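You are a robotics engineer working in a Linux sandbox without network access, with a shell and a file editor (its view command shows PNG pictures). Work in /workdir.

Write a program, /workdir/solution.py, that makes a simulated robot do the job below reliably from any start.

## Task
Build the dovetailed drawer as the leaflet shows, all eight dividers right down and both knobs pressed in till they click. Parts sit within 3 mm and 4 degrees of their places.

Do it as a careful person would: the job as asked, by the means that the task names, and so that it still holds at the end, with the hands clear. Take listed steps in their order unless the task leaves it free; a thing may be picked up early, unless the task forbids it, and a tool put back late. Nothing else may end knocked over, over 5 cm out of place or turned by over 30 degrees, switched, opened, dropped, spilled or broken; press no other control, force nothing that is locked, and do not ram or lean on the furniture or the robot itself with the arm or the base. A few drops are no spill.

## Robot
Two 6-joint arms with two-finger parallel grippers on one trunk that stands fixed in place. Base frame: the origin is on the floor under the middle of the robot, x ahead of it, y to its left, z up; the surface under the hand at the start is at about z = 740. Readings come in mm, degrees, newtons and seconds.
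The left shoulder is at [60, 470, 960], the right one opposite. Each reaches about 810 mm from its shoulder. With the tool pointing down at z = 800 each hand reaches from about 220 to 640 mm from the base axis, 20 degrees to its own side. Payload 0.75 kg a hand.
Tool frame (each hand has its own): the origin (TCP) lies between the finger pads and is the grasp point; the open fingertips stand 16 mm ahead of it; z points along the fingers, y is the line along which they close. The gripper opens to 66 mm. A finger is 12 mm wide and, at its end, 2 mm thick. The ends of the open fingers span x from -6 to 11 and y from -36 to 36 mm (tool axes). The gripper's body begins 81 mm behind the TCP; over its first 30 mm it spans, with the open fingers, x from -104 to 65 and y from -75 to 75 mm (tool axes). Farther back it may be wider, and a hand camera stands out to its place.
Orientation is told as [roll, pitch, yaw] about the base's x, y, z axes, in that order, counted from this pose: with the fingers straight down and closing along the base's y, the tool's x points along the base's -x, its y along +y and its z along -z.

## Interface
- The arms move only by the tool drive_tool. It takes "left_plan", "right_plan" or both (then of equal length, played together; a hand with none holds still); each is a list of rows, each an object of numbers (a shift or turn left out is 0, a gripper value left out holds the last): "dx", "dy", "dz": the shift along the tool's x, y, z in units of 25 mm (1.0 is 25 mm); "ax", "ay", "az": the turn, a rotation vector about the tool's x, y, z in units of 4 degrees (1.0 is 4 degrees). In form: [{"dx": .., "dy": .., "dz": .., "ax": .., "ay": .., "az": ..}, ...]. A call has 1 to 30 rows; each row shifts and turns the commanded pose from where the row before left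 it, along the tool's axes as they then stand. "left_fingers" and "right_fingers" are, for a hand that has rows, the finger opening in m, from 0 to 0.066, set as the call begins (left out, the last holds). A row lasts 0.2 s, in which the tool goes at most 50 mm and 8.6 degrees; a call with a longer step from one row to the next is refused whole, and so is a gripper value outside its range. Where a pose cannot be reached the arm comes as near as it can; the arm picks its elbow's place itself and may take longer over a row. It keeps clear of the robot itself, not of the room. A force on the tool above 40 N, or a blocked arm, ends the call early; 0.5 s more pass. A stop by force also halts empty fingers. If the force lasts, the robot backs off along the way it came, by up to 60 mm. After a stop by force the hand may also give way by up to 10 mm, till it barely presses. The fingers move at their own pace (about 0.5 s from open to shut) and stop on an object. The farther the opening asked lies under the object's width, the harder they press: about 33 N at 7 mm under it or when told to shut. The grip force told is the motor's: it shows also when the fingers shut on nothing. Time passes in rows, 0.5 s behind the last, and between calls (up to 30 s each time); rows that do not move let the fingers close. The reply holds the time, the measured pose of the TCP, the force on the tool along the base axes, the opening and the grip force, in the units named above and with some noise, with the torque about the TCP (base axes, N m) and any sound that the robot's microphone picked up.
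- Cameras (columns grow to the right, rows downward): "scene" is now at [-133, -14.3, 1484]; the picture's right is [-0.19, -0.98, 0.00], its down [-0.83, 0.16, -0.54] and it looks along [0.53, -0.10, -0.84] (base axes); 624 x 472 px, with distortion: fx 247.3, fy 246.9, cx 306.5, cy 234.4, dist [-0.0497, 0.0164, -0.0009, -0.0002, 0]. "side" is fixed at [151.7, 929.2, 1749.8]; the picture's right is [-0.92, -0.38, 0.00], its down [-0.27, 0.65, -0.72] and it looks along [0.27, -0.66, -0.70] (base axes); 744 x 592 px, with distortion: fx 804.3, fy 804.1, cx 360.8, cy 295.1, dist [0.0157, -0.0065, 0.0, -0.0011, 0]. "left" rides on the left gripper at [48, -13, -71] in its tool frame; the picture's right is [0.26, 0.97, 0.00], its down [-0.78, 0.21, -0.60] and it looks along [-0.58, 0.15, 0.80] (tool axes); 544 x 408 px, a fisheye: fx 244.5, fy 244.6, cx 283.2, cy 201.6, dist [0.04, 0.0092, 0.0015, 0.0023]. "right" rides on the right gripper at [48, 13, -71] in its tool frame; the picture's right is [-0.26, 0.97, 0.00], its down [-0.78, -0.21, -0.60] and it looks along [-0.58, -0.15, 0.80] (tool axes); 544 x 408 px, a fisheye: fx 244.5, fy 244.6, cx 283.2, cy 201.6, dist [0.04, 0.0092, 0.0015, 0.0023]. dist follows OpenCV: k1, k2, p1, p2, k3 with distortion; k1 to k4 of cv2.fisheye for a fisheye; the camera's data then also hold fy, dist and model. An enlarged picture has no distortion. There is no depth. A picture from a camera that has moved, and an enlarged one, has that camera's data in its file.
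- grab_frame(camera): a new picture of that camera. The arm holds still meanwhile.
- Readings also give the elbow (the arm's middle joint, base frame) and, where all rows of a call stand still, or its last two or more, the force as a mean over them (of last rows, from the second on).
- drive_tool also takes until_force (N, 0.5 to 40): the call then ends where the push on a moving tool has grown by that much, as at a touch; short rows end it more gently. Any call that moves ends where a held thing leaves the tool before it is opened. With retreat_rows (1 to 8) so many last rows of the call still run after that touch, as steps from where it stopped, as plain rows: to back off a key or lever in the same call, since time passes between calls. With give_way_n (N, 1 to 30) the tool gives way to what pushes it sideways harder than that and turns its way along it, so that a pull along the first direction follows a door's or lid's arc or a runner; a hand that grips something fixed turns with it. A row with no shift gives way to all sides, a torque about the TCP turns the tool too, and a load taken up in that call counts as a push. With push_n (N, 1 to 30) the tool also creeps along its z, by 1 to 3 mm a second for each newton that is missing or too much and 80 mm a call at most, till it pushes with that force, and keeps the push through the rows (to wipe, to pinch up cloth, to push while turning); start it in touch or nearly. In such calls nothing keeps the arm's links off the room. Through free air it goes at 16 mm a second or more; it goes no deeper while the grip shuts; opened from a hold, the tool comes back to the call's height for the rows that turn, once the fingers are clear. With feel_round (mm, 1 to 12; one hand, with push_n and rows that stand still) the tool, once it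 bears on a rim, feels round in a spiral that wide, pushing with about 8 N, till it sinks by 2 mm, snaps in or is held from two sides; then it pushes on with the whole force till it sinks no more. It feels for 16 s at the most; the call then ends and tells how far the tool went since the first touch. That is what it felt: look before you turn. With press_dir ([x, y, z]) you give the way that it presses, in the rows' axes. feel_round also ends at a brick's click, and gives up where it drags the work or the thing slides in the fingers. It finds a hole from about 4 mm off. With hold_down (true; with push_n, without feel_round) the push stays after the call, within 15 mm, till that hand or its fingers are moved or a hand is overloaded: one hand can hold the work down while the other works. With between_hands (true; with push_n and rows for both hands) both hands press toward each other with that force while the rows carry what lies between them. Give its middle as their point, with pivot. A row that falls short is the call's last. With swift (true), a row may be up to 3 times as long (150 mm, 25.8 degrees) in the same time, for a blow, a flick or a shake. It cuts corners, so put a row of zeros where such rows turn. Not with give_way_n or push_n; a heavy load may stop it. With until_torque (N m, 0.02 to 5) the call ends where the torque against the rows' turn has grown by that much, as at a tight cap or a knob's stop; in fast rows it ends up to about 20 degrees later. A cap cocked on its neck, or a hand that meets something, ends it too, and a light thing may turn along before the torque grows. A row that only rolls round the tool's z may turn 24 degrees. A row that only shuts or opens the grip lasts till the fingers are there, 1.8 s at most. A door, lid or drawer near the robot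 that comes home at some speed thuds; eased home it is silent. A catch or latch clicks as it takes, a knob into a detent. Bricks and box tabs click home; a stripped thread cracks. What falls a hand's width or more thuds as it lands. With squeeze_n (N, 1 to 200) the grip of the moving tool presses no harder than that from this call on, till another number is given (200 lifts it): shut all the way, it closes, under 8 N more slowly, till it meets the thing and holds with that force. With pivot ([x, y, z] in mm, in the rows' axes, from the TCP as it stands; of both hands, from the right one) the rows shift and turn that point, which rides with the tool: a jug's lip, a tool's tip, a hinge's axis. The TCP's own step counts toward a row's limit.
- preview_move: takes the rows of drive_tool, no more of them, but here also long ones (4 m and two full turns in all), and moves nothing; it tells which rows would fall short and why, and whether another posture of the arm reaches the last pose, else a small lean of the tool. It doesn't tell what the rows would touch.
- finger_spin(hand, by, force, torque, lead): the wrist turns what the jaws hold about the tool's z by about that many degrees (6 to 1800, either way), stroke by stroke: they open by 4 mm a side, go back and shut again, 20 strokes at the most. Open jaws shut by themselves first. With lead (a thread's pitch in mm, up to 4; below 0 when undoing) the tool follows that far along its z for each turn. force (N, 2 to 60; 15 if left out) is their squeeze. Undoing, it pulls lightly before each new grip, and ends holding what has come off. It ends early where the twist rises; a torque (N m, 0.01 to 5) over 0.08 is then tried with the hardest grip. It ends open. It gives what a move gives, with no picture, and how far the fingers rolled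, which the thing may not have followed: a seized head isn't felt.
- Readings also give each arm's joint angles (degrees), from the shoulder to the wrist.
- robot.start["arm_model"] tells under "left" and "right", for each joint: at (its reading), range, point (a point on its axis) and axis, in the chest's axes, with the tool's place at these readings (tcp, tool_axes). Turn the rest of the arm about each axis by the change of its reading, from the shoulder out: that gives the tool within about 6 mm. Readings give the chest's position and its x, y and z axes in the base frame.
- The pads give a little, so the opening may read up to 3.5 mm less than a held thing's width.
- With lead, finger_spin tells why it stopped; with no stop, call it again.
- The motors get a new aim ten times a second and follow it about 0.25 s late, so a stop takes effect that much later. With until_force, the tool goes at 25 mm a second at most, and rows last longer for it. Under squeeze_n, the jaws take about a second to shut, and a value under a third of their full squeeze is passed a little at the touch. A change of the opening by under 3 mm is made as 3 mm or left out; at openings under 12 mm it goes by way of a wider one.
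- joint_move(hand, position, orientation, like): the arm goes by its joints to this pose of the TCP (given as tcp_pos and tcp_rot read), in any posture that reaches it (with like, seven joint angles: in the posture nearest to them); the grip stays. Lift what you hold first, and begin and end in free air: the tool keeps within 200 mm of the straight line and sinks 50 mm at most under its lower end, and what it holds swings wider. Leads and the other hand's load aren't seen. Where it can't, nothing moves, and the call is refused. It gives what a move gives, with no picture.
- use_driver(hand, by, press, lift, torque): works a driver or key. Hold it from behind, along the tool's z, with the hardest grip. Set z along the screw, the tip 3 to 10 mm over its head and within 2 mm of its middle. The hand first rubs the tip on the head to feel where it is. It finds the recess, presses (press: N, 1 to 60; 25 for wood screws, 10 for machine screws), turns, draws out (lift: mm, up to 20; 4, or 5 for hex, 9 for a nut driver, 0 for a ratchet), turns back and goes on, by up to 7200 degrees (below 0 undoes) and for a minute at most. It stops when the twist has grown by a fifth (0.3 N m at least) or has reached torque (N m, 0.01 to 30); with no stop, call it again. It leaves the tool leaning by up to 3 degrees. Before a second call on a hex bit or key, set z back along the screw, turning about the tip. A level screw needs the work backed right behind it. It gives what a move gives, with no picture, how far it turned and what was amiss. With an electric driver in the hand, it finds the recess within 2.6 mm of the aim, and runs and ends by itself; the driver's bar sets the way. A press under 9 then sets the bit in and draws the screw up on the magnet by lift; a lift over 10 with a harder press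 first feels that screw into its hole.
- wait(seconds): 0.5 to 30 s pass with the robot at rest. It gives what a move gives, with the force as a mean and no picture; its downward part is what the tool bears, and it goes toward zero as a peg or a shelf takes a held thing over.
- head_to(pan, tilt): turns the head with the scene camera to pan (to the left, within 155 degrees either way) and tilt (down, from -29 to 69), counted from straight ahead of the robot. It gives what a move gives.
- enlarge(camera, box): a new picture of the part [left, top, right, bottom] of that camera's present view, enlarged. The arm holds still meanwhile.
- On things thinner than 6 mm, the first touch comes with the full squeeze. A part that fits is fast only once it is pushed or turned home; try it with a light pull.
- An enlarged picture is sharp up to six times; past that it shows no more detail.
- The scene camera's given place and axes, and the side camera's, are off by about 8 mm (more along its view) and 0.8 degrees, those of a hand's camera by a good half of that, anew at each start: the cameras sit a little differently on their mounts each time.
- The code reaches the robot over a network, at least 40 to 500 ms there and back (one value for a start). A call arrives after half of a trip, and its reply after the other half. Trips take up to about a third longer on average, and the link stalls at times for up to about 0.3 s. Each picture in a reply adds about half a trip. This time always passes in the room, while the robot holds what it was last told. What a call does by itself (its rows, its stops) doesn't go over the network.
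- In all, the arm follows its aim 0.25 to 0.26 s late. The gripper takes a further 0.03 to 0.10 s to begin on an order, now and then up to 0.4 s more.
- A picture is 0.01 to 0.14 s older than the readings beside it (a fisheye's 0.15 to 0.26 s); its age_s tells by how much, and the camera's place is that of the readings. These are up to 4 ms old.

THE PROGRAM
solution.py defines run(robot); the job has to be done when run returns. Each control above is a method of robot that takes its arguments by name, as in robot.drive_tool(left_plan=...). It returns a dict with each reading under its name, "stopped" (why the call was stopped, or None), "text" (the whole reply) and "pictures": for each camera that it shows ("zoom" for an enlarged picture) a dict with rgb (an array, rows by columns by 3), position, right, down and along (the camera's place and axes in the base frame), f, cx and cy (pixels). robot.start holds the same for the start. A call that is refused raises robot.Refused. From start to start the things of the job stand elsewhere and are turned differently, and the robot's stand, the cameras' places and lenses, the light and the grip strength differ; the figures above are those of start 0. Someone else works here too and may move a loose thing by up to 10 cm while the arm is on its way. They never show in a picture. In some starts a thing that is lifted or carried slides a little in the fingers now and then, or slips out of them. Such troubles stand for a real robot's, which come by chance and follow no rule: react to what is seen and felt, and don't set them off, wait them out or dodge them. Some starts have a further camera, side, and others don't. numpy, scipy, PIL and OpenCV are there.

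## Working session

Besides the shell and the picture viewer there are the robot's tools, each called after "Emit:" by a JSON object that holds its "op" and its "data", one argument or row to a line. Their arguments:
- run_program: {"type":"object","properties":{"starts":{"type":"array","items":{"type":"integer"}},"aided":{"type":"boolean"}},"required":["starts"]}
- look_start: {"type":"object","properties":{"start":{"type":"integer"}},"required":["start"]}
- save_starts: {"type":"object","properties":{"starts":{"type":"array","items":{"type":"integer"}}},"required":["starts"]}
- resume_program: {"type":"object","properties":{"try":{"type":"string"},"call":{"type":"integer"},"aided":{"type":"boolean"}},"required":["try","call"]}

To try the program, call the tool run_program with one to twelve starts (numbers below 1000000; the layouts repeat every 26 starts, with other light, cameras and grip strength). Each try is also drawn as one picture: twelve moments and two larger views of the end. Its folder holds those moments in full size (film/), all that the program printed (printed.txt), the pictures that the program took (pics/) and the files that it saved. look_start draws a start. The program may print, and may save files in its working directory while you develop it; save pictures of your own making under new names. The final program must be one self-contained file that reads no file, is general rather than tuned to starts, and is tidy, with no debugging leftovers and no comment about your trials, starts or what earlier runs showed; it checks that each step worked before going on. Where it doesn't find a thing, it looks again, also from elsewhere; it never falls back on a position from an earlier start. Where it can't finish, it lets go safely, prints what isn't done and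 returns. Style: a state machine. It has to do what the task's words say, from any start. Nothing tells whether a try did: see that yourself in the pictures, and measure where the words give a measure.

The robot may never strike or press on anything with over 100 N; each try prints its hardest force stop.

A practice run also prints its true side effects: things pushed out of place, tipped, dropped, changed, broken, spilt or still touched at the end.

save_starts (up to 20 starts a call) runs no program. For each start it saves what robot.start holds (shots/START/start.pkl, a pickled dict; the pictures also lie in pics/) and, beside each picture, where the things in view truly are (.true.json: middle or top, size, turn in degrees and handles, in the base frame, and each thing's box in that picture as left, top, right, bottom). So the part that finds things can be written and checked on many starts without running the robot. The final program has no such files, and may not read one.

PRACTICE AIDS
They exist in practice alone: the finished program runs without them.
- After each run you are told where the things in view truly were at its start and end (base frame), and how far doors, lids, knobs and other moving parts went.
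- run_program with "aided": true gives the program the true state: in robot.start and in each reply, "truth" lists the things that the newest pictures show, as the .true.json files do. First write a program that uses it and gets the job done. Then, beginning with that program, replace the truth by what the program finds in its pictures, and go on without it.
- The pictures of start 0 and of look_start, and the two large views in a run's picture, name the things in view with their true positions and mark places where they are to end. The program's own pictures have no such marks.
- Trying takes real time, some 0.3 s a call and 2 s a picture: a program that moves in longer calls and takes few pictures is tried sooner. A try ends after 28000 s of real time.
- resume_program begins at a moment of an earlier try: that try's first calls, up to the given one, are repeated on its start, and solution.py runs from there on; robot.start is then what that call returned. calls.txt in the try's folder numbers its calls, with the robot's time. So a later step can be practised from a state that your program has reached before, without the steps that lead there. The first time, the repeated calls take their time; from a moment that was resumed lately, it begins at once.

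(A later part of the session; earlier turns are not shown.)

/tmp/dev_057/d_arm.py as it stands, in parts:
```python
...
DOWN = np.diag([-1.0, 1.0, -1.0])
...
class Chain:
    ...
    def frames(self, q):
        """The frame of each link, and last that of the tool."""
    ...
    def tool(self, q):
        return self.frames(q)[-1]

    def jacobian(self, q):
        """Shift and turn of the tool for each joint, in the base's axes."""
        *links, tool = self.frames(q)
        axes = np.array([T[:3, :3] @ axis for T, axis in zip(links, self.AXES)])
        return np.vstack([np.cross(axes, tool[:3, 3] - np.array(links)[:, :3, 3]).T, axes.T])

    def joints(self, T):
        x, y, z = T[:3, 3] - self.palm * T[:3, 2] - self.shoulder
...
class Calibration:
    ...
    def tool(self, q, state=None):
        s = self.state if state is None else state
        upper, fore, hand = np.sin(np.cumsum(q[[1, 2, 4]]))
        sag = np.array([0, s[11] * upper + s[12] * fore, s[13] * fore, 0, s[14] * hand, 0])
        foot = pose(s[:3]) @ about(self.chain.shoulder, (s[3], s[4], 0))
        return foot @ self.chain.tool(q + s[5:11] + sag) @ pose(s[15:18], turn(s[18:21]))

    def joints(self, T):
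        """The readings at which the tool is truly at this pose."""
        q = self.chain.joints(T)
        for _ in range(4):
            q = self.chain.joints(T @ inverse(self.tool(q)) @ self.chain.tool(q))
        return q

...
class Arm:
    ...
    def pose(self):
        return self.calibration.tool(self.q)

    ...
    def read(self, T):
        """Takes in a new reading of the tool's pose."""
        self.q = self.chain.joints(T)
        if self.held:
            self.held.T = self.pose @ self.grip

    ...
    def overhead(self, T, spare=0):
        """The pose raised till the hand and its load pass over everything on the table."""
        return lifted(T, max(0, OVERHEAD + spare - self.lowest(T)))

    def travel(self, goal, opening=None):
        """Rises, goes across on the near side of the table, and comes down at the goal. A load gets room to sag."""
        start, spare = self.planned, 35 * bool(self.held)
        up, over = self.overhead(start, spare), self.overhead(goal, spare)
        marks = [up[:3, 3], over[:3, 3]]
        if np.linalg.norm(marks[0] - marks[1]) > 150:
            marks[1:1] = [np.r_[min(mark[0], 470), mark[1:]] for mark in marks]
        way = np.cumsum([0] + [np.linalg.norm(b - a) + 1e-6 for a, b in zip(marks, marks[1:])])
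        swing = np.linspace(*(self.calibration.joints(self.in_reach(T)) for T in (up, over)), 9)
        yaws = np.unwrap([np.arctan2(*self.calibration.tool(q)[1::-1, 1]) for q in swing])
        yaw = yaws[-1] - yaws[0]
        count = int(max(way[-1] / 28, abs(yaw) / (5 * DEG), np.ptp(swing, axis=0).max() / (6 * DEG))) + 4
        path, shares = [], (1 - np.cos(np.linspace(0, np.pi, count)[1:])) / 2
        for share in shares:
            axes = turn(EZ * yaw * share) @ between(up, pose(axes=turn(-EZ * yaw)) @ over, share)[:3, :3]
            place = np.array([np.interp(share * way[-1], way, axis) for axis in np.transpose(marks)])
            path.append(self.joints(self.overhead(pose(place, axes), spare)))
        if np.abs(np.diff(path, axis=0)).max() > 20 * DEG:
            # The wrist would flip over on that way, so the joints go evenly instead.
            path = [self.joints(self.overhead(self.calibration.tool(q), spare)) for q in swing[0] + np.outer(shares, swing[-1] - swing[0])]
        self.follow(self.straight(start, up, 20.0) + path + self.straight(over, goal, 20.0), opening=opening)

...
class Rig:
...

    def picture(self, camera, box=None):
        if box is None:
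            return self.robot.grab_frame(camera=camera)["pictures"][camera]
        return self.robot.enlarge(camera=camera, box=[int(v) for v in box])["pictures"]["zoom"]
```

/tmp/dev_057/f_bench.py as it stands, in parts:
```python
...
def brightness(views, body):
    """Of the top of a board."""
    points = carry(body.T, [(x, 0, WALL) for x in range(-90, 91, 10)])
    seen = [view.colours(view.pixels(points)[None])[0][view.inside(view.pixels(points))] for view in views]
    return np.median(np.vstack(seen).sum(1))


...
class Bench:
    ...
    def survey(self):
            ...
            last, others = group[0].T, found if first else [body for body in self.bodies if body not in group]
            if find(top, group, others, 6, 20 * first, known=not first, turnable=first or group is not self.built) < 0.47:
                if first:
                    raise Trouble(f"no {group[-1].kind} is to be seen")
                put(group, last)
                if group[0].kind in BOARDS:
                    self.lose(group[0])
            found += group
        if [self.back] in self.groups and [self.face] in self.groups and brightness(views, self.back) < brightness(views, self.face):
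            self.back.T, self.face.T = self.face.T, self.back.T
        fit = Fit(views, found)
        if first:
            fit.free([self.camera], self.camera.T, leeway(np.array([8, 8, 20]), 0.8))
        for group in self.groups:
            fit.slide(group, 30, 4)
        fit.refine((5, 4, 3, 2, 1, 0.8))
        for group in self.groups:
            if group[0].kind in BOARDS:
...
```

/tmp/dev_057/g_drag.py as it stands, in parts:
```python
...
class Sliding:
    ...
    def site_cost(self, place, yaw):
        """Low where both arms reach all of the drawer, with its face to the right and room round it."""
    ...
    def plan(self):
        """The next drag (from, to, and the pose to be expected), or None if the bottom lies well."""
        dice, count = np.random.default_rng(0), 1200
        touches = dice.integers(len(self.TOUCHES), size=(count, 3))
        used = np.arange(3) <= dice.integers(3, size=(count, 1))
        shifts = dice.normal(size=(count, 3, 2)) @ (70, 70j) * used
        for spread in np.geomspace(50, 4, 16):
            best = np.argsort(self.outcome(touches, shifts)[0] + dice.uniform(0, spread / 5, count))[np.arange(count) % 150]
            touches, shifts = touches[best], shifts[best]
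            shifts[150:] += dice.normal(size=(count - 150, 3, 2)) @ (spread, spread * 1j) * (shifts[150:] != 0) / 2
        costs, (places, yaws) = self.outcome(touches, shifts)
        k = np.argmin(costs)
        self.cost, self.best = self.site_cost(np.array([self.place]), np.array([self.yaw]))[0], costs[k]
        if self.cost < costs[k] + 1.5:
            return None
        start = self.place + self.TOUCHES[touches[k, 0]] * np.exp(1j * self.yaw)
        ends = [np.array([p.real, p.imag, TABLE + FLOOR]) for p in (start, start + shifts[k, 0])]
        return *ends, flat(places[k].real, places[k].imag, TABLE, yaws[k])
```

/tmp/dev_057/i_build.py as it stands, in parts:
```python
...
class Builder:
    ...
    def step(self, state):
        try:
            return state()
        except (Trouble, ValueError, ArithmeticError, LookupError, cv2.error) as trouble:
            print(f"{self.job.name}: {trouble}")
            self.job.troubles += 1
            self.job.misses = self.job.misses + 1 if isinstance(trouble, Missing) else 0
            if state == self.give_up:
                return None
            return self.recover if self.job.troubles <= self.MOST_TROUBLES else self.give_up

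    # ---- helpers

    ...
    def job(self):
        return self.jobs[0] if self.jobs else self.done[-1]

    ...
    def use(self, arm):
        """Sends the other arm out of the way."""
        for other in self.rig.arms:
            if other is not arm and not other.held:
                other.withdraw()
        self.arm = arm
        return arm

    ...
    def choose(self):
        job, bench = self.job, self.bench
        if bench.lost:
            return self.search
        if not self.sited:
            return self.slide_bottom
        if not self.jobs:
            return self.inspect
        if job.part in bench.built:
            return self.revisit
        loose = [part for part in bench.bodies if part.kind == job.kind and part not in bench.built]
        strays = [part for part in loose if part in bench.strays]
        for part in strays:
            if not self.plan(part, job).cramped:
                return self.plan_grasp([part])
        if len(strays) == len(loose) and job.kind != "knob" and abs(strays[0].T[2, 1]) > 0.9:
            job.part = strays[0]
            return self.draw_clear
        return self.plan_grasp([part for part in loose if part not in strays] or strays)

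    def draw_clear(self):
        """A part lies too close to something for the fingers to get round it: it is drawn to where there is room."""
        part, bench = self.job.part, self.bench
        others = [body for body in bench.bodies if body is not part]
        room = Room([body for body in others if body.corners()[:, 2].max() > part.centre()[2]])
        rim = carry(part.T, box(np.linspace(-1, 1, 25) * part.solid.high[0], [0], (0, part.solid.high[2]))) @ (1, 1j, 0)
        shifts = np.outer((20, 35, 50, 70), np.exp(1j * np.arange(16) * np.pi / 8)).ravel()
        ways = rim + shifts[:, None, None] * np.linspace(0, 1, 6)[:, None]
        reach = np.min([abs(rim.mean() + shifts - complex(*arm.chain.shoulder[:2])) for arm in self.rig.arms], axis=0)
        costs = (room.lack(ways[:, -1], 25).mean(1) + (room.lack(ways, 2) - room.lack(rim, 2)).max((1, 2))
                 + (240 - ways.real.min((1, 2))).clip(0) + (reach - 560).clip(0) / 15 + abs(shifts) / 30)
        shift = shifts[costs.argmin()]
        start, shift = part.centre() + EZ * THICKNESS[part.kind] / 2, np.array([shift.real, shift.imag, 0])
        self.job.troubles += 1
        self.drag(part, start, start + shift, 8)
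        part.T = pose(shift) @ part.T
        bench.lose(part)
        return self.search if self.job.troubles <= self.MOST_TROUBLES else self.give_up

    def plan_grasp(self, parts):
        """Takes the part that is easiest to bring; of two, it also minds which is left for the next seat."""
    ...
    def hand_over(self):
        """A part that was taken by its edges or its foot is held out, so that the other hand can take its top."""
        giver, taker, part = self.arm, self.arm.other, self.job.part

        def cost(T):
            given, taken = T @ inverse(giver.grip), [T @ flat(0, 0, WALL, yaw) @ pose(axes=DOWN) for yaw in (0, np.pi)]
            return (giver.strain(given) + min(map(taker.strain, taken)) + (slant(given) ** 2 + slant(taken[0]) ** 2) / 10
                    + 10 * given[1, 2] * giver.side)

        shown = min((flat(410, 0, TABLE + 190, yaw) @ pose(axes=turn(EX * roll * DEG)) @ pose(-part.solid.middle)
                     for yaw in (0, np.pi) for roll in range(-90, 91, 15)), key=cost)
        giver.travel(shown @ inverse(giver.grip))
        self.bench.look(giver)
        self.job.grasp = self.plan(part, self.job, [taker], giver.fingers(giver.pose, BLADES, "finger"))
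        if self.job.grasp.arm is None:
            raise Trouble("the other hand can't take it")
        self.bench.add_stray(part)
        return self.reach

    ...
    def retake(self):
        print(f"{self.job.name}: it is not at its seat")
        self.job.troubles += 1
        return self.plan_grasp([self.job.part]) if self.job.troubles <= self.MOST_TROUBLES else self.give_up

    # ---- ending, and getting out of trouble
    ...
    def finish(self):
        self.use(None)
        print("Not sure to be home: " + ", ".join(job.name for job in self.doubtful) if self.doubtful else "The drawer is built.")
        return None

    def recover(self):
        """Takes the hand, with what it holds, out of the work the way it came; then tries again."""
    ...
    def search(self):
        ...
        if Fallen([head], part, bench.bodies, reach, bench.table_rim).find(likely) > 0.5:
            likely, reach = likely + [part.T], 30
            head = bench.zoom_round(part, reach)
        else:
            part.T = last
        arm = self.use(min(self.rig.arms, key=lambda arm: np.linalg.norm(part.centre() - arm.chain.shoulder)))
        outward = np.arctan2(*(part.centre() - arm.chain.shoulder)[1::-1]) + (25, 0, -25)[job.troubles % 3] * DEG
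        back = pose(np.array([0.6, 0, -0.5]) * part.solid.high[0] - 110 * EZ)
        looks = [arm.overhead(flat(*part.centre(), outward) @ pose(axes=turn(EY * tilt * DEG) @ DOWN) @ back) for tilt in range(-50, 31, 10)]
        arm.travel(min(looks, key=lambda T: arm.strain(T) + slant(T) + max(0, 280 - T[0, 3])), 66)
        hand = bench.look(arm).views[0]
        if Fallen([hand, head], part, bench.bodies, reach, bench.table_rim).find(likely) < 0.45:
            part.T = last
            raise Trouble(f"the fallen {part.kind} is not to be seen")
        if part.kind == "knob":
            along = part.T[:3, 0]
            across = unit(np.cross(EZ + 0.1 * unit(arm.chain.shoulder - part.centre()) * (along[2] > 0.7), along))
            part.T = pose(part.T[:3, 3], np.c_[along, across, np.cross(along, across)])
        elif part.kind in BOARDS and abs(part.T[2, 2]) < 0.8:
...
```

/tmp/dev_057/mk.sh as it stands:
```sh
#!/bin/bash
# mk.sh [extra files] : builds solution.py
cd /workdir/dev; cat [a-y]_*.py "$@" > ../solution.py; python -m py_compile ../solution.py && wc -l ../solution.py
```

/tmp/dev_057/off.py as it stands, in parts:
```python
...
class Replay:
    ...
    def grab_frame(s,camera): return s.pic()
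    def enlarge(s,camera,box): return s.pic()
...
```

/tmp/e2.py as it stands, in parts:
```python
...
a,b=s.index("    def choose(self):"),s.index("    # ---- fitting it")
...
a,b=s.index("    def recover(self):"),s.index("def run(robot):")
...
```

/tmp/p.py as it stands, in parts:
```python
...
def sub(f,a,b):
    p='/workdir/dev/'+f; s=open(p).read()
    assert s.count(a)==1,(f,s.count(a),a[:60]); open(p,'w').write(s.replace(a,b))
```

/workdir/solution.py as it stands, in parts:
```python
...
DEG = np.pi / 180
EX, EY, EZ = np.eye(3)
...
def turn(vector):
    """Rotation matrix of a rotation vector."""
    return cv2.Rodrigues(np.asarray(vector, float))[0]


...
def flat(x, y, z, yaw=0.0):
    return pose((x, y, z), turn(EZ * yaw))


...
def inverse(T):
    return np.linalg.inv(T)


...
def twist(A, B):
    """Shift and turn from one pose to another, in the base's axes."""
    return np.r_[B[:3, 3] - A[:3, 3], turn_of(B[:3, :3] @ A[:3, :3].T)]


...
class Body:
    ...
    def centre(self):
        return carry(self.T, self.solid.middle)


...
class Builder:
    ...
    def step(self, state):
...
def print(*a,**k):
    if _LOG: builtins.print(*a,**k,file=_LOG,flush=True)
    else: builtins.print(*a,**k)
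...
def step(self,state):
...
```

```bash
cd /workdir && cat dev/c_vision.py dev/h_grasp.py
```

```text
# ---------------------------------------------------------------- pictures

class Frame:
    """A pose that a fit may move, such as a camera's; pictures taken from one place share it."""

    def __init__(self, T):
        self.T = T


def camera_pose(picture):
    axes = np.array([picture["right"], picture["down"], picture["along"]]).T
    return pose(picture["position"], Rotation.from_matrix(axes).as_matrix())


class View:
    """One picture with its lens. Screens are bodies that may hide things, but are not looked for."""

    def __init__(self, picture, camera, screens=()):
        self.camera, self.screens = camera, list(screens)
        self.rgb = cv2.GaussianBlur(picture["rgb"].astype(np.float32), (0, 0), 0.6)
        self.height, self.width = self.rgb.shape[:2]
        self.focal = np.array([picture["f"], picture.get("fy", picture["f"])])
        self.centre = np.array([picture["cx"], picture["cy"]]) + PIXEL_SHIFT
        self.model, self.dist = picture.get("model"), picture.get("dist")
        self.chamfer, self.unexplained = None, 1

    def pixels(self, points):
        """Columns and rows of base-frame points; far outside the picture for what the lens can't see."""
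        x, y, z = carry(inverse(self.camera.T), points).T
        k = self.dist
        if self.model == "fisheye":
            radius = np.hypot(x, y) + 1e-9
            angle = np.arctan2(radius, z)
            seen = angle < 66 * DEG
            scale = angle * np.polyval([k[3], k[2], k[1], k[0], 1], angle ** 2) / radius
            x, y = x * scale, y * scale
        else:
            seen = np.hypot(x, y) < 2.5 * z
            x, y = x / np.where(seen, z, 1e3), y / np.where(seen, z, 1e3)
            if self.model == "radial":
                r2 = x * x + y * y
                gain = np.polyval([k[4], k[1], k[0], 1], r2)
                x, y = (x * gain + 2 * k[2] * x * y + k[3] * (r2 + 2 * x * x),
                        y * gain + k[2] * (r2 + 2 * y * y) + 2 * k[3] * x * y)
        return np.where(seen[:, None], np.c_[x, y] * self.focal + self.centre, -1e4)

    def slopes(self, points):
        """How the pixels move with the points: n x 2 x 3."""
        here = self.pixels(points)
        return np.stack([self.pixels(points + 0.01 * e) - here for e in np.eye(3)], axis=2).clip(-1, 1) * 100

    def inside(self, uv, margin=0):
        return ((uv >= margin) & (uv < np.array([self.width, self.height]) - 1 - margin)).all(-1)

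    def colours(self, uv):
        """The picture at pixels given as rows x columns x 2."""
        uv = uv.astype(np.float32)
        return cv2.remap(self.rgb, uv[..., 0], uv[..., 1], cv2.INTER_LINEAR, borderMode=cv2.BORDER_REPLICATE)

    def overlook(self, bodies):
        """From now on, searches pass over the edges of these bodies."""
        self.chamfer, self.unexplained = None, np.ones(self.rgb.shape[:2], np.uint8)
        for body in bodies:
            for u, v in Edges(self, body, bodies, 1).origin.round().astype(int).tolist():
                cv2.circle(self.unexplained, (u, v), 2, 0, -1)

    def edge_distances(self):
        """Pixels to the nearest edge, by its sort (outline, lit crease) and by the way that it faces."""
        if self.chamfer is None:
            smooth = cv2.GaussianBlur(self.rgb, (0, 0), 0.7)
            maps = []
            for feature, least in ((woodness(smooth), 0.03), (np.log(smooth.sum(2) + 60), 0.025)):
                gx, gy = (cv2.Sobel(feature, cv2.CV_32F, i, 1 - i) * 125 for i in (1, 0))
                found = cv2.Canny(gx.astype(np.int16), gy.astype(np.int16), least * 700, least * 1000, L2gradient=True)
                found = found * self.unexplained > 0
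                facing = np.arctan2(-gy[found], -gx[found])
                for k in range(FACINGS):
                    blank = np.ones(found.shape, np.uint8)
                    blank[found] = np.abs(wrap(facing - k * 2 * np.pi / FACINGS)) > 22 * DEG
                    distance = cv2.distanceTransform(blank, cv2.DIST_L2, 3)
                    distance[[0, -1]] = distance[:, [0, -1]] = 255
                    maps.append(np.minimum(distance, 255).astype(np.uint8))
            self.chamfer = np.array(maps)
        return self.chamfer

    def hits(self, bodies, points, grow=0.0):
        eye = self.camera.T[:3, 3]
        out = np.full(len(points), np.inf)
        for body in bodies:
            back = inverse(body.T)
            out = np.minimum(out, body.solid.first_hit(carry(back, eye), carry(back, points), grow))
        return out


PIXEL_SHIFT = -0.5
FACINGS = 16


def woodness(rgb):
    """Higher on every wood, pale or dark, than on the grey table and the robot."""
    rgb = rgb + 15
    return np.log(rgb[..., 0] / rgb[..., 2]) + 0.3 * np.log(rgb.sum(-1))


class Edges:
    """The points of a body's edges that a view should show, and the edges that it shows near them."""

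    OUTLINE, LIT, OTHER = range(3)

    def __init__(self, view, body, others, spacing):
        self.view, self.body = view, body
        solid, axes, eye = body.solid, body.T[:3, :3], view.camera.T[:3, 3]
        sight = unit(carry(inverse(body.T), eye) - solid.point)
        facing1, facing2 = (sight * solid.normal1).sum(1), (sight * solid.normal2).sum(1)
        bend = (solid.normal1 * solid.normal2).sum(1)
        outline = np.minimum(facing1, facing2) < 0
        crease = ((bend < 0.85) | (bend > 0.9999)) & (body.kind != "finger")
        keep = (np.maximum(facing1, facing2) > 0) & (outline | crease)
        points = carry(body.T, solid.point)
        uv = view.pixels(points)
        step = view.pixels(points + solid.along @ axes.T * 0.01) - uv
        length = np.linalg.norm(step, axis=1) * 100 * solid.STEP
        index = np.flatnonzero(keep & view.inside(uv, 4) & (solid.rank * spacing < length) & (length < 100))
        bodies = [body] + [b for b in others if b is not body]
        reach = np.linalg.norm(points[index] - eye, axis=1)
        index = index[(view.hits(bodies, points[index], -0.1) > 1 - 0.5 / reach)
                      & (view.hits(view.screens, points[index]) > 1)]

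        # The normal points away from the face that is seen (of an outline) or lit (of a crease).
        up1, up2 = solid.normal1[index] @ axes[2], solid.normal2[index] @ axes[2]
        outline = outline[index]
        first = np.where(outline, facing1[index] > facing2[index], up1 >= up2)
        into = np.where(first[:, None], solid.into1[index], solid.into2[index]) @ axes.T
        points, slopes = points[index], view.slopes(points[index])
        normal = unit(step[index][:, ::-1] * (1, -1))
        normal *= -np.sign(np.einsum("ni,nij,nj->n", normal, slopes, into) + 1e-9)[:, None]
        across = np.einsum("ni,nij->nj", normal, slopes)
        beyond = points + across * 3 / ((across ** 2).sum(1, keepdims=True) + 1e-9)
        clear = np.isinf(view.hits(bodies, beyond))
        lit = ~outline & ((np.abs(up1 - up2) > 0.5) | (bend[index] > 0.9999))
        self.sort = np.where(outline & clear, self.OUTLINE, np.where(lit, self.LIT, self.OTHER))
        self.local, self.normal, self.origin = solid.point[index], normal, uv[index]
        self.scale, self.facing = np.linalg.norm(across, axis=1), unit(across)

    def __len__(self):
        return len(self.local)

    def points(self):
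        return carry(self.body.T, self.local)

    def search(self, radius):
        """Finds the four clearest edges across each point, within so many pixels."""
        steps = np.arange(-radius - 2, radius + 3)
        line = self.origin[:, None] + steps[:, None] * self.normal[:, None]
        tangent = self.normal[:, None, ::-1] * (1, -1)
        rgb = sum(self.view.colours(line + k * tangent) for k in (-1.5, 0, 1.5)) / 3
        change = rgb[:, :-2] - rgb[:, 2:]
        size = np.linalg.norm(change, axis=2)
        level = np.linalg.norm(rgb[:, 1:-1], axis=2) + 60
        light = rgb.sum(2)
        wood = -light if self.body.kind == "finger" else woodness(rgb)
        agree = np.select([self.sort[:, None] == self.OUTLINE, self.sort[:, None] == self.LIT],
                          [wood[:, :-4] > wood[:, 4:], light[:, :-4] > light[:, 4:]], True)
        before, here, after = size[:, :-2], size[:, 1:-1], size[:, 2:]
        contrast = here / level[:, 1:-1]
        strength = contrast ** 2 / (contrast ** 2 + 0.08 ** 2) * np.where(agree, 1, 0.1)
        strength *= (here >= before) & (here > after) & self.view.inside(line[:, 2:-2], 1)
        offset = steps[2:-2] + 0.5 * (before - after) / (before - 2 * here + after - 1e-6)
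        best = np.argsort(-strength, axis=1)[:, :4]
        self.strength = np.take_along_axis(strength, best, 1)
        self.offset = np.where(self.strength > 0, np.take_along_axis(offset, best, 1), 1e3)

    def misses(self):
        """Pixels from each point to each of the edges found across it."""
        return self.offset - ((self.view.pixels(self.points()) - self.origin) * self.normal).sum(1)[:, None]

    def support(self, tolerance=1.0):
        """From 0 to 1 for each point: how well the picture bears it out."""
        width = np.maximum(tolerance, 0.25 * self.scale)[:, None]
        return (self.strength * np.exp(-0.5 * (self.misses() / width) ** 2)).max(1)


def leeway(shift=0.0, turn_deg=0.0):
    """Freedoms along and about three axes, each column as long as its likely size."""
    sizes = np.r_[np.ones(3) * shift, np.ones(3) * turn_deg * DEG]
    return np.diag(sizes)[:, sizes > 0]


class Fit:
    """Moves bodies and cameras, within given freedoms, till the bodies' edges lie on the pictures' edges."""

    def __init__(self, views, bodies, others=()):
        self.views, self.bodies = list(views), list(bodies)
        self.everything = self.bodies + [b for b in others if b not in self.bodies]
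        self.groups, self.home, self.edges, self.frames = [], {}, [], []
        self.value, self.covariance = np.zeros(0), np.zeros((0, 0))

    def free(self, members, frame, freedoms):
        """Lets the members move together in the frame's axes; gives the place of the new unknowns."""
        columns = slice(len(self.value), len(self.value) + freedoms.shape[1])
        self.groups.append((list(members), frame.copy(), freedoms, columns))
        self.value = np.r_[self.value, np.zeros(freedoms.shape[1])]
        for member in members:
            self.home.setdefault(member, member.T)
        return columns

    def slide(self, members, shift, yaw_deg):
        """Lets the members move together on the table."""
        T = self.home.get(members[0], members[0].T)
        frame = flat(*T[:3, 3], yaw_of(T))
        return self.free(members, frame, leeway(np.r_[np.ones(2) * shift, 0], np.array([0, 0, yaw_deg])))

    def apply(self, value):
        """Groups that were named first carry those named later."""
        self.value, self.frames = value, []
        moved = {member: np.eye(4) for member in self.home}
        for members, frame, freedoms, columns in self.groups:
            twist = freedoms @ value[columns]
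            motion = frame @ pose(twist[:3], turn(twist[3:])) @ inverse(frame)
            self.frames.append(moved[members[0]] @ frame @ pose(twist[:3]))
            for member in members:
                moved[member] = moved[member] @ motion
        for member, motion in moved.items():
            member.T = motion @ self.home[member]

    def undo(self):
        self.apply(np.zeros(len(self.value)))

    def motion(self, points, body, camera=None):
        """How points of the body move against the camera with each freedom: n x 3 x freedoms."""
        out = np.zeros((len(points), 3, len(self.value)))
        for (members, _, freedoms, columns), frame in zip(self.groups, self.frames):
            sign = (body in members) - (camera in members)
            if sign:
                shifts, spins = frame[:3, :3] @ freedoms[:3], frame[:3, :3] @ freedoms[3:]
                swing = np.cross(spins.T, (points - frame[:3, 3])[:, None]).transpose(0, 2, 1)
                out[:, :, columns] = sign * (shifts + swing)
        return out

    def gather(self, spacing):
        self.apply(self.value)
        found = [Edges(view, body, self.everything, spacing) for view in self.views for body in self.bodies]
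        self.edges = [e for e in found if len(e)]
        return bool(self.edges)

    def pixel_motion(self, edges):
        points = edges.points()
        return edges.view.slopes(points) @ self.motion(points, edges.body, edges.view.camera)

    def seek(self, count=3000, tolerances=(10, 6, 4, 2.5), first=None):
        """A coarse search over the whole of the freedoms (or of the first ones), by a swarm of guesses."""
        if not self.gather(9):
            return self
        tables, stiffness = [], 0
        stride = 1 + sum(len(e) for e in self.edges) // 700
        for edges in self.edges:
            use = np.flatnonzero(edges.sort != Edges.OTHER)[::stride]
            layer = np.round(np.arctan2(edges.normal[use, 1], edges.normal[use, 0]) / (2 * np.pi) * FACINGS)
            J = self.pixel_motion(edges)[use, :, :first].astype(np.float32)
            if edges.body.kind == "finger":
                layer = (layer + FACINGS / 2) % FACINGS + FACINGS
            else:
                layer = layer % FACINGS + FACINGS * edges.sort[use]
            tables.append((edges.view, layer.astype(int), edges.origin[use], J))
            across = np.einsum("ni,nij->nj", edges.normal[use], J)
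            stiffness = stiffness + across.T @ across
        total = max(1, sum(len(table[1]) for table in tables))
        dice, start = np.random.default_rng(0), self.value[:first]
        swarm = dice.normal(size=(count, len(start))) * dice.uniform(0.3, 1.5, (count, 1))
        swarm[0] = start
        for tolerance in tolerances:
            score = -0.003 * (swarm ** 2).sum(1) * total
            step = (swarm - start).astype(np.float32).T
            for view, layer, origin, J in tables:
                u = (origin[:, :1] + 0.5 + J[:, 0] @ step).clip(0, view.width - 1).astype(int)
                v = (origin[:, 1:] + 0.5 + J[:, 1] @ step).clip(0, view.height - 1).astype(int)
                worth = np.maximum(0, 1 - np.arange(256, dtype=np.float32) / tolerance)
                score += worth[view.edge_distances()[layer[:, None], v, u]].sum(0)
            best = swarm[np.argsort(-score)[:40]]
            spread = np.linalg.inv(2 * np.eye(len(start)) + stiffness / total / (0.4 * tolerance) ** 2)
            noise = dice.normal(size=(count // 3, len(start))) @ np.linalg.cholesky(spread).T
            swarm = np.vstack([best, best[np.arange(len(noise)) % len(best)] + noise * dice.uniform(0.2, 1, (len(noise), 1))])
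        self.apply(np.r_[swarm[0], self.value[len(start):]])
        return self

    def refine(self, widths=(6, 3, 1.5, 0.8)):
        """Pulls each point to the edges near it, with a reach (in pixels) that narrows step by step."""
        self.covariance = np.eye(len(self.value))
        for stage, width in enumerate(widths):
            if stage in (0, len(widths) - 2):
                if not self.gather(5):
                    return self
                for edges in self.edges:
                    edges.search(int(2.5 * width + 3))
            rows = [np.einsum("ni,nij->nj", e.normal, self.pixel_motion(e)) for e in self.edges]
            for _ in range(5):
                normal, pull = np.eye(len(self.value)), -self.value
                for edges, J in zip(self.edges, rows):
                    reach = np.maximum(width, 0.2 * edges.scale)
                    miss = edges.misses()
                    odds = edges.strength * np.exp(-0.5 * (miss / reach[:, None]) ** 2)
                    odds /= odds.sum(1, keepdims=True) + 0.15
                    trust = np.where(edges.sort == Edges.OTHER, 0.15, 0.3) / reach ** 2
                    normal += (J.T * (trust * odds.sum(1))) @ J
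                    pull += J.T @ (trust * (odds * miss).sum(1))
                self.apply(self.value + np.linalg.solve(normal, pull))
            self.covariance = np.linalg.inv(normal)
        return self

    def solve(self, first=None, bias=0.0):
        """Refines both from the start and from a search, and keeps the better; the bias favours the first."""
        results = []
        for search in (False, True):
            self.undo()
            fit = self.seek(first=first).refine() if search else self.refine((3, 2, 1.2, 0.8))
            results.append((fit.support()[0] - 0.001 * self.value @ self.value - bias * search,
                            self.value, self.edges, self.covariance))
        _, value, self.edges, self.covariance = max(results, key=lambda result: result[0])
        self.apply(value)
        return self

    def support(self, bodies=None, view=None):
        """The share of the expected edge points that the pictures bear out, and their number."""
        parts = [e.support() for e in self.edges if (bodies is None or e.body in bodies) and view in (None, e.view)]
        scores = np.concatenate(parts) if parts else np.zeros(0)
        return scores.sum() / max(len(scores), 1), len(scores)

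    def placed(self, bodies, axes=(0, 1)):
        """The support of the edges that fix the bodies' place along each of these axes of the first: the least."""
        parts = [e for e in self.edges if e.body in bodies]
        if not parts:
            return 0.6
        weights = (np.vstack([e.facing for e in parts]) @ bodies[0].T[:3, axes]) ** 2
        return ((np.concatenate([e.support() for e in parts]) @ weights + 3) / (weights.sum(0) + 5)).min()


# ---------------------------------------------------------------- grasps

def clearance(T, openings, points):
    """The room between the gripper at this pose and these points, for each opening."""
    local = carry(inverse(T), points)
    local = np.vstack([local[np.linalg.norm(local + 50 * EZ, axis=1) < 140], 140 * EZ])
    palm = min(PALM.depth(local).min(), carry(T, np.vstack(PALM.corners))[:, 2].min() - TABLE) - 4
    local[:, 1] = abs(local[:, 1])
    tips = [carry(T, box((-2.4, 7.5), (-opening / 2, opening / 2), [TIP]))[:, 2].min() - TABLE for opening in openings]
    fingers = [FINGERS[1].depth(local - EY * opening / 2).min() for opening in openings]
    return np.minimum(np.minimum(fingers, palm), 7 + 4 * np.array(tips))


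def edge_points(bodies, but=None):
    deck = np.array([(178, y, 832) for y in range(-600, 600, 4)])
    return np.vstack([deck] + [carry(body.T, body.solid.point[::2]) for body in bodies if body is not but])


def leanings(point, roll_deg=0, aside=0):
    """Tool poses that put the fingertips on a point from above, leaning along x by different angles.

    With aside it is the tip of the open finger toward -y, and with roll the tool also points toward +y."""
    return [pose(point, turn(EX * roll_deg * DEG) @ turn(EY * tilt * DEG) @ turn(EZ * yaw) @ DOWN)
            @ pose((-2.5, aside * np.cos(yaw), -TIP)) for tilt in range(-55, 56, 5) for yaw in (0, np.pi)]


def pointing_out(heading, distance):
    """The axes of a tool that leans just enough to reach so far from the shoulder."""
    return turn(EZ * heading) @ turn(-EY * np.arcsin(np.clip((distance - 555) / 216, 0, 0.8))) @ DOWN


def slant(T):
    """The cost of a tool that does not point straight down."""
    return 16 * (1 + T[2, 2])


class Grasp:
    """A hold on a part: the tool's pose in the part's frame, and the way to take the part and to seat it."""

    # The height of the fingertips in the part's frame, and their places along it, between grooves and notches.
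    PLACES = dict(side=(WALL - 24, (-19.5, 19.5)), back=(WALL - 26, (-19.7, 19.7, -59, 59)),
                  face=(WALL - 26, (-19.7, 19.7, -59, 59)), long=(DIVIDER - 17, (-59, 59)),
                  short=(DIVIDER - 18, (-19.5, 19.5, -16, 16, -23, 23)), knob=(-3.5, (-19,)))
    MARGINS = np.array([11, 9, 7, 5, 3.5, 0])
    CRAMPED, STOPOVER, HOPELESS = 12, 35, 90

    def __init__(self, arm, part, hold, cost=0.0):
        self.arm, self.part, self.hold, self.cost = arm, part, hold, cost
        self.opening = self.release = min(66, span(part, hold) + 16)
        self.flip, self.drop, self.lack = np.eye(4), 0, 0

    @property
    def from_top(self):
        return self.hold[2, 2] < -0.3

    @property
    def cramped(self):
        return self.arm is None or self.lack > self.CRAMPED

    @property
    def lead(self):
        """A divider goes in with the end first that is nearer to the fingers."""
        return np.sign(carry(self.hold, EZ * TIP)[0])

    @staticmethod
    def holds(part):
        """Tool poses in the part's frame, each with its cost. A fallen part may also be held by its edges or its foot."""
        height, offsets = Grasp.PLACES[part.kind]
        holds = [(hold, (offset / 30) ** 2 * (part.kind in BOARDS)) for offset in offsets for hold in leanings((offset, 0, height))]
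        if part.kind == "knob":
            # The lower corner of a leaning fingertip has to stay above the rails of the tray.
            return [(pose(axes=turn(EX * roll * DEG)) @ pose((6 * hold[0, 2], 0, 5 * abs(hold[0, 2]) + abs(roll) / 9)) @ hold,
                     (roll / 4) ** 2) for hold, _ in holds for roll in (0, 10, -10, 18, -18)]
        if part.T[2, 2] < 0.9:
            half = THICKNESS[part.kind] / 2
            rise = part.solid.middle[2] + max(0.7 - half, half - 11) - height
            holds += [(about(part.solid.middle, EX * k * np.pi / 2) @ lifted(hold, k % 2 * (rise + 5 * abs(hold[0, 2]))), cost + 5)
                      for hold, cost in holds[:92] for k in (1, 2, 3)]
        elif part.kind == "short":
            # A shallower hold leaves more room between the long dividers.
            holds += [(lifted(hold, 4), cost + 3) for hold, cost in holds]
        return holds

    def room(self, T, points):
        """The cost of the fingers' lack of room with the part at this pose, and their best opening."""
        width = span(self.part, self.hold)
        openings = np.minimum(width + 2 * self.MARGINS, 66)
        clear = clearance(T @ self.hold, openings, points)
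        shutting = np.minimum.accumulate(clear[::-1])[::-1]
        room = np.min([(openings - width) / 2, clear, 7 + 3 * shutting], axis=0)
        return (max(0, 7 - room.max()) / 1.5) ** 2, openings[np.argmax(room[:-1])]

    def strain_over(self, seat):
        """A divider comes tilted. Its leading end should be in the hand camera's view; as a touch makes the arm
        give outward, a long divider should also lead with its outer end."""
        strain = self.arm.strain(seat @ self.hold, 65)
        if self.part.kind not in DIVIDERS or strain > self.HOPELESS:
            return strain
        end = self.lead * self.part.solid.high[0]
        unseen, inner = self.hold[0, 0] * end < 0, (seat[:3, 3] - self.arm.chain.shoulder) @ seat[:3, 0] * end < 0
        tilted = lifted(seat, RIM - 10) @ pose(axes=turn(EY * 10 / end)) @ self.hold
        return max(strain, self.arm.strain(tilted, 30)) + 6 * unseen + 6 * inner * (self.part.kind == "long")

    def plan_seating(self, seat, points, limit):
        """Gives the cost, or else the limit. A divider may go in either way round, and be let go a little over its seat."""
        ways = 1 + (self.part.kind in DIVIDERS)
        for flip in (np.eye(4), flat(0, 0, 0, np.pi))[:ways * self.from_top]:
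            strain = self.strain_over(seat @ flip)
            for drop in (0, 13)[:ways]:
                if strain + 0.7 * drop < limit:
                    lack, opening = self.room(lifted(seat @ flip, drop), points)
                    if strain + 0.7 * drop + lack < limit:
                        limit, self.flip, self.drop, self.release = strain + 0.7 * drop + lack, flip, drop, opening
        return limit

    @classmethod
    def plan(cls, arms, part, seat, points, stopovers):
        """The easiest grasp. One that does not serve at the seat costs a stopover, the more if there were some already."""
        stopover = cls.STOPOVER * (1 + stopovers)
        grasps = [cls(arm, part, hold, cost + slant(part.T @ hold) + arm.strain(part.T @ hold, 50))
                  for hold, cost in cls.holds(part) if (part.T @ hold)[2, 2] < 0.2 for arm in arms]
        best = cls(None, part, DOWN, cls.HOPELESS + stopover)
        for grasp in sorted(grasps, key=lambda grasp: grasp.cost):
            if grasp.cost > min(best.cost, cls.HOPELESS):
                break
            grasp.lack, grasp.opening = grasp.room(part.T, points)
            grasp.cost += grasp.lack
            grasp.cost += grasp.plan_seating(seat, points, min(stopover, best.cost - grasp.cost + 1))
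            best = min(best, grasp, key=lambda grasp: grasp.cost)
        return best
```

```bash
cd /workdir && sed -n 60,100p runs/057_start154/log.txt | grep -v "^  move" | cut -c1-200; echo; sed -n 1,30p runs/057_start164/log.txt | grep -v "^  move" | cut -c1-200; echo; sed -n 255,300p runs/057_start154/log.txt | grep -v "^  move" | cut -c1-220; python -c "import pyflakes" 2>&1
```

```text
[84] check the far side t=163 real=231
  look 84 corr [ 0.4  0.4 -0.8  0.2 -0.0  0.0] sup 0.77 0.75 part 0.81/737 pl 0.77 foc 0.72  3s
checked the far side [ 0.4 -8.7  0.0  0.0  0.0 -0.0] [ 0.0  0.0]  -> push_wall
[86] push_wall the far side t=163 real=234
  look 88 corr [ 0.1 -0.0  0.5 -0.1 -0.1 -0.0] sup 0.67 0.73 part 0.71/715 pl 0.69 foc 0.63  4s
[95] check the far side t=180 real=252
  look 95 corr [-0.2  0.9 -0.7  0.2  0.1 -0.0] sup 0.75 0.77 part 0.80/689 pl 0.74 foc 0.71  3s
checked the far side [ 0.1  0.3  0.0  0.0  0.0  0.0] [ 0.0  0.0]  -> None
[97] choose the near side t=180 real=255
[97] reach the near side t=180 real=255
  grasp right tilt -5 at 20 open 34/34 cost 1.5 drop 0 top True inner True unseen False
  look 101 corr [ 1.1 -0.4  0.7  0.3  0.5 -0.0] sup 0.79 0.80 part 0.84/689 pl 0.71 foc 0.71  4s
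[103] take the near side t=198 real=274
  look 104 corr [-0.0 -0.1 -0.2  0.1 -0.1 -0.0] sup 0.72 part 0.78/398 pl 0.68 foc 0.60  2s
[108] lift the near side t=208 real=284
  look 109 corr [-0.5  0.0 -0.1  0.1 -0.0 -0.0] sup 0.65 0.79 part 0.70/517 pl 0.56 foc 0.60 grip [ 0.3 -0.2 -2.4 -0.5  1.0  0.2]  off [124.1 150.0  82.3   0.6  -1.1  82.4] 4s
[111] bring the near side t=211 real=292
  look 112 FAILED the bottom is not where it should be
the near side: the bottom is not where it should be
[114] recover the near side t=218 real=304
[116] bring the near side t=220 real=307
  look 117 corr [-0.7  0.5  2.2  0.4  0.0  0.1] sup 0.71 0.69 part 0.80/533 pl 0.73 foc 0.45 grip [-0.9 -0.1  1.1  0.1 -0.8 -0.1]  off [ -2.4 -21.1  78.9   0.2   1.0   0.1] 3s
[119] stand_side the near side t=223 real=312
  look 120 corr [ 0.2  0.1  0.1 -0.1 -0.1 -0.1] sup 0.73 0.85 part 0.78/486 pl 0.77 foc 0.84 grip [-0.0 -0.0  0.1  0.0 -0.2 -0.1]  off [  2.9 -16.5   6.2  -0.2  -0.3   0.1] 4s

[0] begin the far side t=0 real=0
[2] survey the far side t=5 real=3
[7] calibrate the far side t=6 real=39
  look 8 corr [ 4.6 -6.1  1.6 -0.9  1.6  1.5] sup 0.70  3s
  look 10 corr [-0.2  0.1  0.5 -0.8  0.0 -0.1] sup 0.75  3s
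  look 13 corr [ 1.7 -8.2  0.1 -1.1  0.3 -1.6] sup 0.78  3s
  look 15 corr [-0.0 -0.4  0.3  0.1  0.3  0.0] sup 0.78  4s
[16] slide_bottom the far side t=44 real=76
  look 18 corr [ 1.1 -1.1  0.1 -0.0  0.2  0.2] sup 0.72 0.70  5s
the far side: the bottom is not where it should be
[27] recover the far side t=71 real=110
[29] survey the far side t=74 real=112
[33] choose the far side t=81 real=135
[33] slide_bottom the far side t=81 real=135
  look 34 corr [-0.4 -0.2  0.1  0.1  0.1 -0.1] sup 0.72 0.72  4s
[43] slide_bottom the far side t=114 real=164

[277] lift knob 2 t=500 real=718
  look 278 corr [-0.8 -0.5 -0.6  0.1  0.0 -0.1] sup 0.67 0.70 part 0.60/95 pl 0.59 foc 0.60 grip [ 0.2 -0.1 -0.6  0.0  0.7  0.0]  off [ -30.0 -331.8   64.1    0.8    0.5  -94.4] 3s
[280] bring knob 2 t=502 real=724
  look 281 corr [ 0.7 -0.2  0.5  0.3 -0.1  0.1] sup 0.69 0.80 part 0.73/155 pl 0.69 foc 0.77 grip [-0.2 -0.0  0.7  0.0  2.2  0.0]  off [-29.5   0.0  61.4  -0.3   2.0   0.8] 6s
[283] start_knob knob 2 t=510 real=736
  look 284 corr [ 0.2 -0.4 -0.3  0.3 -0.0  0.1] sup 0.70 0.80 part 0.70/156 pl 0.64 foc 0.79 grip [-0.1 -0.0  0.2  0.0 -0.2  0.0]  off [-22.1   0.0   5.4   0.1  -0.6   0.2] 6s
  look 288 corr [ 0.1  0.0  0.1  0.3  0.0 -0.1] sup 0.72 0.80 part 0.69/154 pl 0.63 foc 0.79 grip [-0.1 -0.0  0.2  0.0  0.2  0.0]  off [-12.9  -0.4   0.6  -0.0  -0.3  -0.1] 4s
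  look 295 corr [-0.2 -0.1 -0.1  0.2 -0.1  0.0] sup 0.73 0.76 part 0.71/143 pl 0.64 foc 0.76 grip [ 0.7  0.0 -0.4  0.0 -2.6  0.0]  off [-11.1  -1.1   1.0  -0.0  -2.7   1.1] 4s
knob 2: the peg does not go into the hole
[297] recover knob 2 t=533 real=776
[300] bring knob 2 t=539 real=786
  look 301 corr [-0.1  0.4  0.2 -0.2 -0.1 -0.1] sup 0.67 0.79 part 0.75/154 pl 0.71 foc 0.75 grip [ 0.1  0.0 -0.3 -0.0  0.1 -0.0]  off [-30.2  -0.4  63.1  -0.3   0.4   0.2] 4s
[303] start_knob knob 2 t=541 real=792
  look 304 corr [-0.2 -0.3  0.2 -0.0 -0.1  0.1] sup 0.73 0.79 part 0.74/151 pl 0.65 foc 0.76 grip [-0.1 -0.0  0.2  0.0 -0.2  0.0]  off [-22.0   0.7   5.1  -0.1   0.1   0.1] 4s
  look 308 corr [ 0.3 -0.4 -0.4  0.3  0.0 -0.0] sup 0.72 0.79 part 0.72/151 pl 0.64 foc 0.77 grip [-0.1 -0.1  0.2  0.0  0.1 -0.0]  off [-12.7  -0.2  -0.5   0.1  -0.1  -0.1] 6s
  look 314 corr [ 0.0 -0.2  0.2  0.2 -0.0 -0.0] sup 0.70 0.80 part 0.68/132 pl 0.62 foc 0.78 grip [ 0.1  0.0 -0.2 -0.0  0.2 -0.0]  off [-1.7 -0.1 -0.6  0.2  0.0 -0.1] 4s
[316] release knob 2 t=562 real=829
[318] check knob 2 t=567 real=833
  look 318 corr [-0.2  0.3 -0.0 -0.3 -0.1 -0.1] sup 0.73 0.81 part 0.78/136 pl 0.74 foc 0.76  4s
checked knob 2 [-1.8 -0.2 -1.0  0.2 -0.3  0.2] [-1.0 -0.9]  -> pinch_knob
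[320] pinch_knob knob 2 t=567 real=837
  look 322 corr [ 0.0 -0.2 -0.2  0.1 -0.2 -0.1] sup 0.75 0.82 part 0.72/61 pl 0.61 foc 0.80  4s
   NOTE 326 heard snap
Traceback (most recent call last):
  File "<string>", line 1, in <module>
    import pyflakes
ModuleNotFoundError: No module named 'pyflakes'
```

```bash
cd /workdir && cat > /tmp/t1.py <<'EOF'
exec(open('/tmp/p.py').read())
sub('c_vision.py', '''PIXEL_SHIFT = -0.5
FACINGS = 16


def woodness''', '''def woodness''')
sub('c_vision.py', '''# ---------------------------------------------------------------- pictures

''', '''# ---------------------------------------------------------------- pictures

PIXEL_SHIFT = -0.5
FACINGS = 16


''')
sub('c_vision.py', '''            twist = freedoms @ value[columns]
            motion = frame @ pose(twist[:3], turn(twist[3:])) @ inverse(frame)
            self.frames.append(moved[members[0]] @ frame @ pose(twist[:3]))''', '''            step = freedoms @ value[columns]
            motion = frame @ pose(step[:3], turn(step[3:])) @ inverse(frame)
            self.frames.append(moved[members[0]] @ frame @ pose(step[:3]))''')
sub('g_drag.py', '''        self.cost, self.best = self.site_cost(np.array([self.place]), np.array([self.yaw]))[0], costs[k]
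        if self.cost < costs[k] + 1.5:''', '''        if self.site_cost(np.array([self.place]), np.array([self.yaw]))[0] < costs[k] + 1.5:''')
sub('d_arm.py', '''    def picture(self, camera, box=None):
        if box is None:
            return self.robot.grab_frame(camera=camera)["pictures"][camera]
        return self.robot.enlarge(camera=camera, box=[int(v) for v in box])["pictures"]["zoom"]''', '''    def picture(self, camera, window=None):
        if window is None:
            return self.robot.grab_frame(camera=camera)["pictures"][camera]
        return self.robot.enlarge(camera=camera, box=[int(v) for v in window])["pictures"]["zoom"]''')
EOF
cat /tmp/p.py; python /tmp/t1.py; dev/mk.sh
cat > /tmp/unused.py <<'EOF'
import ast,re,collections
src=open('/workdir/solution.py').read(); t=ast.parse(src)
words=collections.Counter(re.findall(r'[A-Za-z_]\w*',re.sub(r'""".*?"""','',src,flags=re.S)))
for n in ast.walk(t):
    if isinstance(n,(ast.FunctionDef,ast.ClassDef)) and words[n.name]<2: print('def',n.name)
loads=collections.Counter(); stores=set()
for n in ast.walk(t):
    if isinstance(n,ast.Attribute):
        (stores.add(n.attr) if isinstance(n.ctx,ast.Store) else loads.update([n.attr]))
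print('attr never read',[a for a in stores if not loads[a]])
for f in ast.walk(t):
    if isinstance(f,ast.FunctionDef):
        st={n.id for n in ast.walk(f) if isinstance(n,ast.Name) and isinstance(n.ctx,ast.Store)}|{a.arg for a in f.args.args}
        ld={n.id for n in ast.walk(f) if isinstance(n,ast.Name) and isinstance(n.ctx,ast.Load)}
        u=st-ld-{'_','self','cls'}
        if u: print(f.name,u)
for n in t.body:
    if isinstance(n,ast.Assign):
        for m in ast.walk(n.targets[0]):
            if isinstance(m,ast.Name) and words[m.id]<2: print('const',m.id)
print(max(map(len,src.splitlines())), [i+1 for i,l in enumerate(src.splitlines()) if len(l)>132])
print([l.strip() for l in src.splitlines() if '#' in l and '-----' not in l])
EOF
python /tmp/unused.py
```

```text
import sys
def sub(f,a,b):
    p='/workdir/dev/'+f; s=open(p).read()
    assert s.count(a)==1,(f,s.count(a),a[:60]); open(p,'w').write(s.replace(a,b))
2461 ../solution.py
def run
def __len__
def jacobian
attr never read []
141 [920, 1363, 2420]
["# A board's frame lies in the middle of its underside, with x along it and y toward its grooves.", '# The normal points away from the face that is seen (of an outline) or lit (of a crease).', "# Shift and tilt of the arm's foot, joint offsets, sag of the links, shift and turn of the tool.", '# The wrist would flip over on that way, so the joints go evenly instead.', '# Things that stand on the table by themselves, each followed by what it carries.', '# Parts that have fallen or were set down: strays lie anyhow at a known place, lost ones are yet to be found.', "# The height of the fingertips in the part's frame, and their places along it, between grooves and notches.", '# The lower corner of a leaning fingertip has to stay above the rails of the tray.',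 '# A shallower hold leaves more room between the long dividers.', '# ---- helpers', '# ---- making ready', '# ---- fetching a part', '# ---- fitting it', '# ---- checking it, and pushing it home', '# ---- ending, and getting out of trouble']
```

```bash
cd /workdir && grep -n "jacobian" dev/*.py /tmp/plan.py; for n in 920 1363 2420; do sed -n ${n}p solution.py; done
cat > /tmp/t2.py <<'EOF'
exec(open('/tmp/p.py').read())
sub('d_arm.py', '''    def jacobian(self, q):
        """Shift and turn of the tool for each joint, in the base's axes."""
        *links, tool = self.frames(q)
        axes = np.array([T[:3, :3] @ axis for T, axis in zip(links, self.AXES)])
        return np.vstack([np.cross(axes, tool[:3, 3] - np.array(links)[:, :3, 3]).T, axes.T])

''', '')
sub('d_arm.py', '''            path = [self.joints(self.overhead(self.calibration.tool(q), spare)) for q in swing[0] + np.outer(shares, swing[-1] - swing[0])]
''', '''            evenly = swing[0] + np.outer(shares, swing[-1] - swing[0])
            path = [self.joints(self.overhead(self.calibration.tool(q), spare)) for q in evenly]
''')
sub('f_bench.py', '''        if [self.back] in self.groups and [self.face] in self.groups and brightness(views, self.back) < brightness(views, self.face):
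''', '''        both_stand = [self.back] in self.groups and [self.face] in self.groups
        if both_stand and brightness(views, self.back) < brightness(views, self.face):
''')
sub('i_build.py', '''        looks = [arm.overhead(flat(*part.centre(), outward) @ pose(axes=turn(EY * tilt * DEG) @ DOWN) @ back) for tilt in range(-50, 31, 10)]
''', '''        looks = [arm.overhead(flat(*part.centre(), outward) @ pose(axes=turn(EY * tilt * DEG) @ DOWN) @ back)
                 for tilt in range(-50, 31, 10)]
''')
sub('i_build.py', '''        try:
            return state()
        except (Trouble, ValueError, ArithmeticError, LookupError, cv2.error) as trouble:
            print(f"{self.job.name}: {trouble}")
            self.job.troubles += 1
            self.job.misses = self.job.misses + 1 if isinstance(trouble, Missing) else 0
            if state == self.give_up:
                return None
            return self.recover if self.job.troubles <= self.MOST_TROUBLES else self.give_up
''', '''        """Runs a state and gives the next. Trouble leads to recovery, and too much of it with one part to the end."""
        try:
            following = state()
        except (Trouble, ValueError, ArithmeticError, LookupError, cv2.error) as trouble:
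            print(f"{self.job.name}: {trouble}")
            self.job.troubles += 1
            self.job.misses = self.job.misses + 1 if isinstance(trouble, Missing) else 0
            following = self.recover
        if state == self.give_up:
            return None
        return following if self.job.troubles <= self.MOST_TROUBLES else self.give_up
''')
sub('i_build.py', '''        return self.search if self.job.troubles <= self.MOST_TROUBLES else self.give_up
''', '''        return self.search
''')
sub('i_build.py', '''        return self.plan_grasp([self.job.part]) if self.job.troubles <= self.MOST_TROUBLES else self.give_up
''', '''        return self.plan_grasp([self.job.part])
''')
sub('i_build.py', '''        giver, taker, part = self.arm, self.arm.other, self.job.part
''', '''        giver, taker, part = self.arm, self.arm.other, self.job.part
        self.job.troubles += 1
''')
sub('i_build.py', '''        self.use(None)
        return None


def run''', '''        self.use(None)


def run''')
EOF
python /tmp/t2.py; dev/mk.sh; python /tmp/unused.py | head -4; grep -n "Sliding\|\.cost\b.*best\|\.best" /tmp/plan.py
```

```text
dev/d_arm.py:40:    def jacobian(self, q):
            path = [self.joints(self.overhead(self.calibration.tool(q), spare)) for q in swing[0] + np.outer(shares, swing[-1] - swing[0])]
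        if [self.back] in self.groups and [self.face] in self.groups and brightness(views, self.back) < brightness(views, self.face):
        looks = [arm.overhead(flat(*part.centre(), outward) @ pose(axes=turn(EY * tilt * DEG) @ DOWN) @ back) for tilt in range(-50, 31, 10)]
2460 ../solution.py
def run
def __len__
attr never read []
132 []
12:        s=Sliding(b); d=s.plan()
```

```bash
cd /workdir && cp -r dev /tmp/dev_058 && cp solution.py /tmp/solution_058.py && tail -8 solution.py
```

```text
        self.use(None)


def run(robot):
    builder = Builder(robot)
    state = builder.begin
    while state:
        state = builder.step(state)
```

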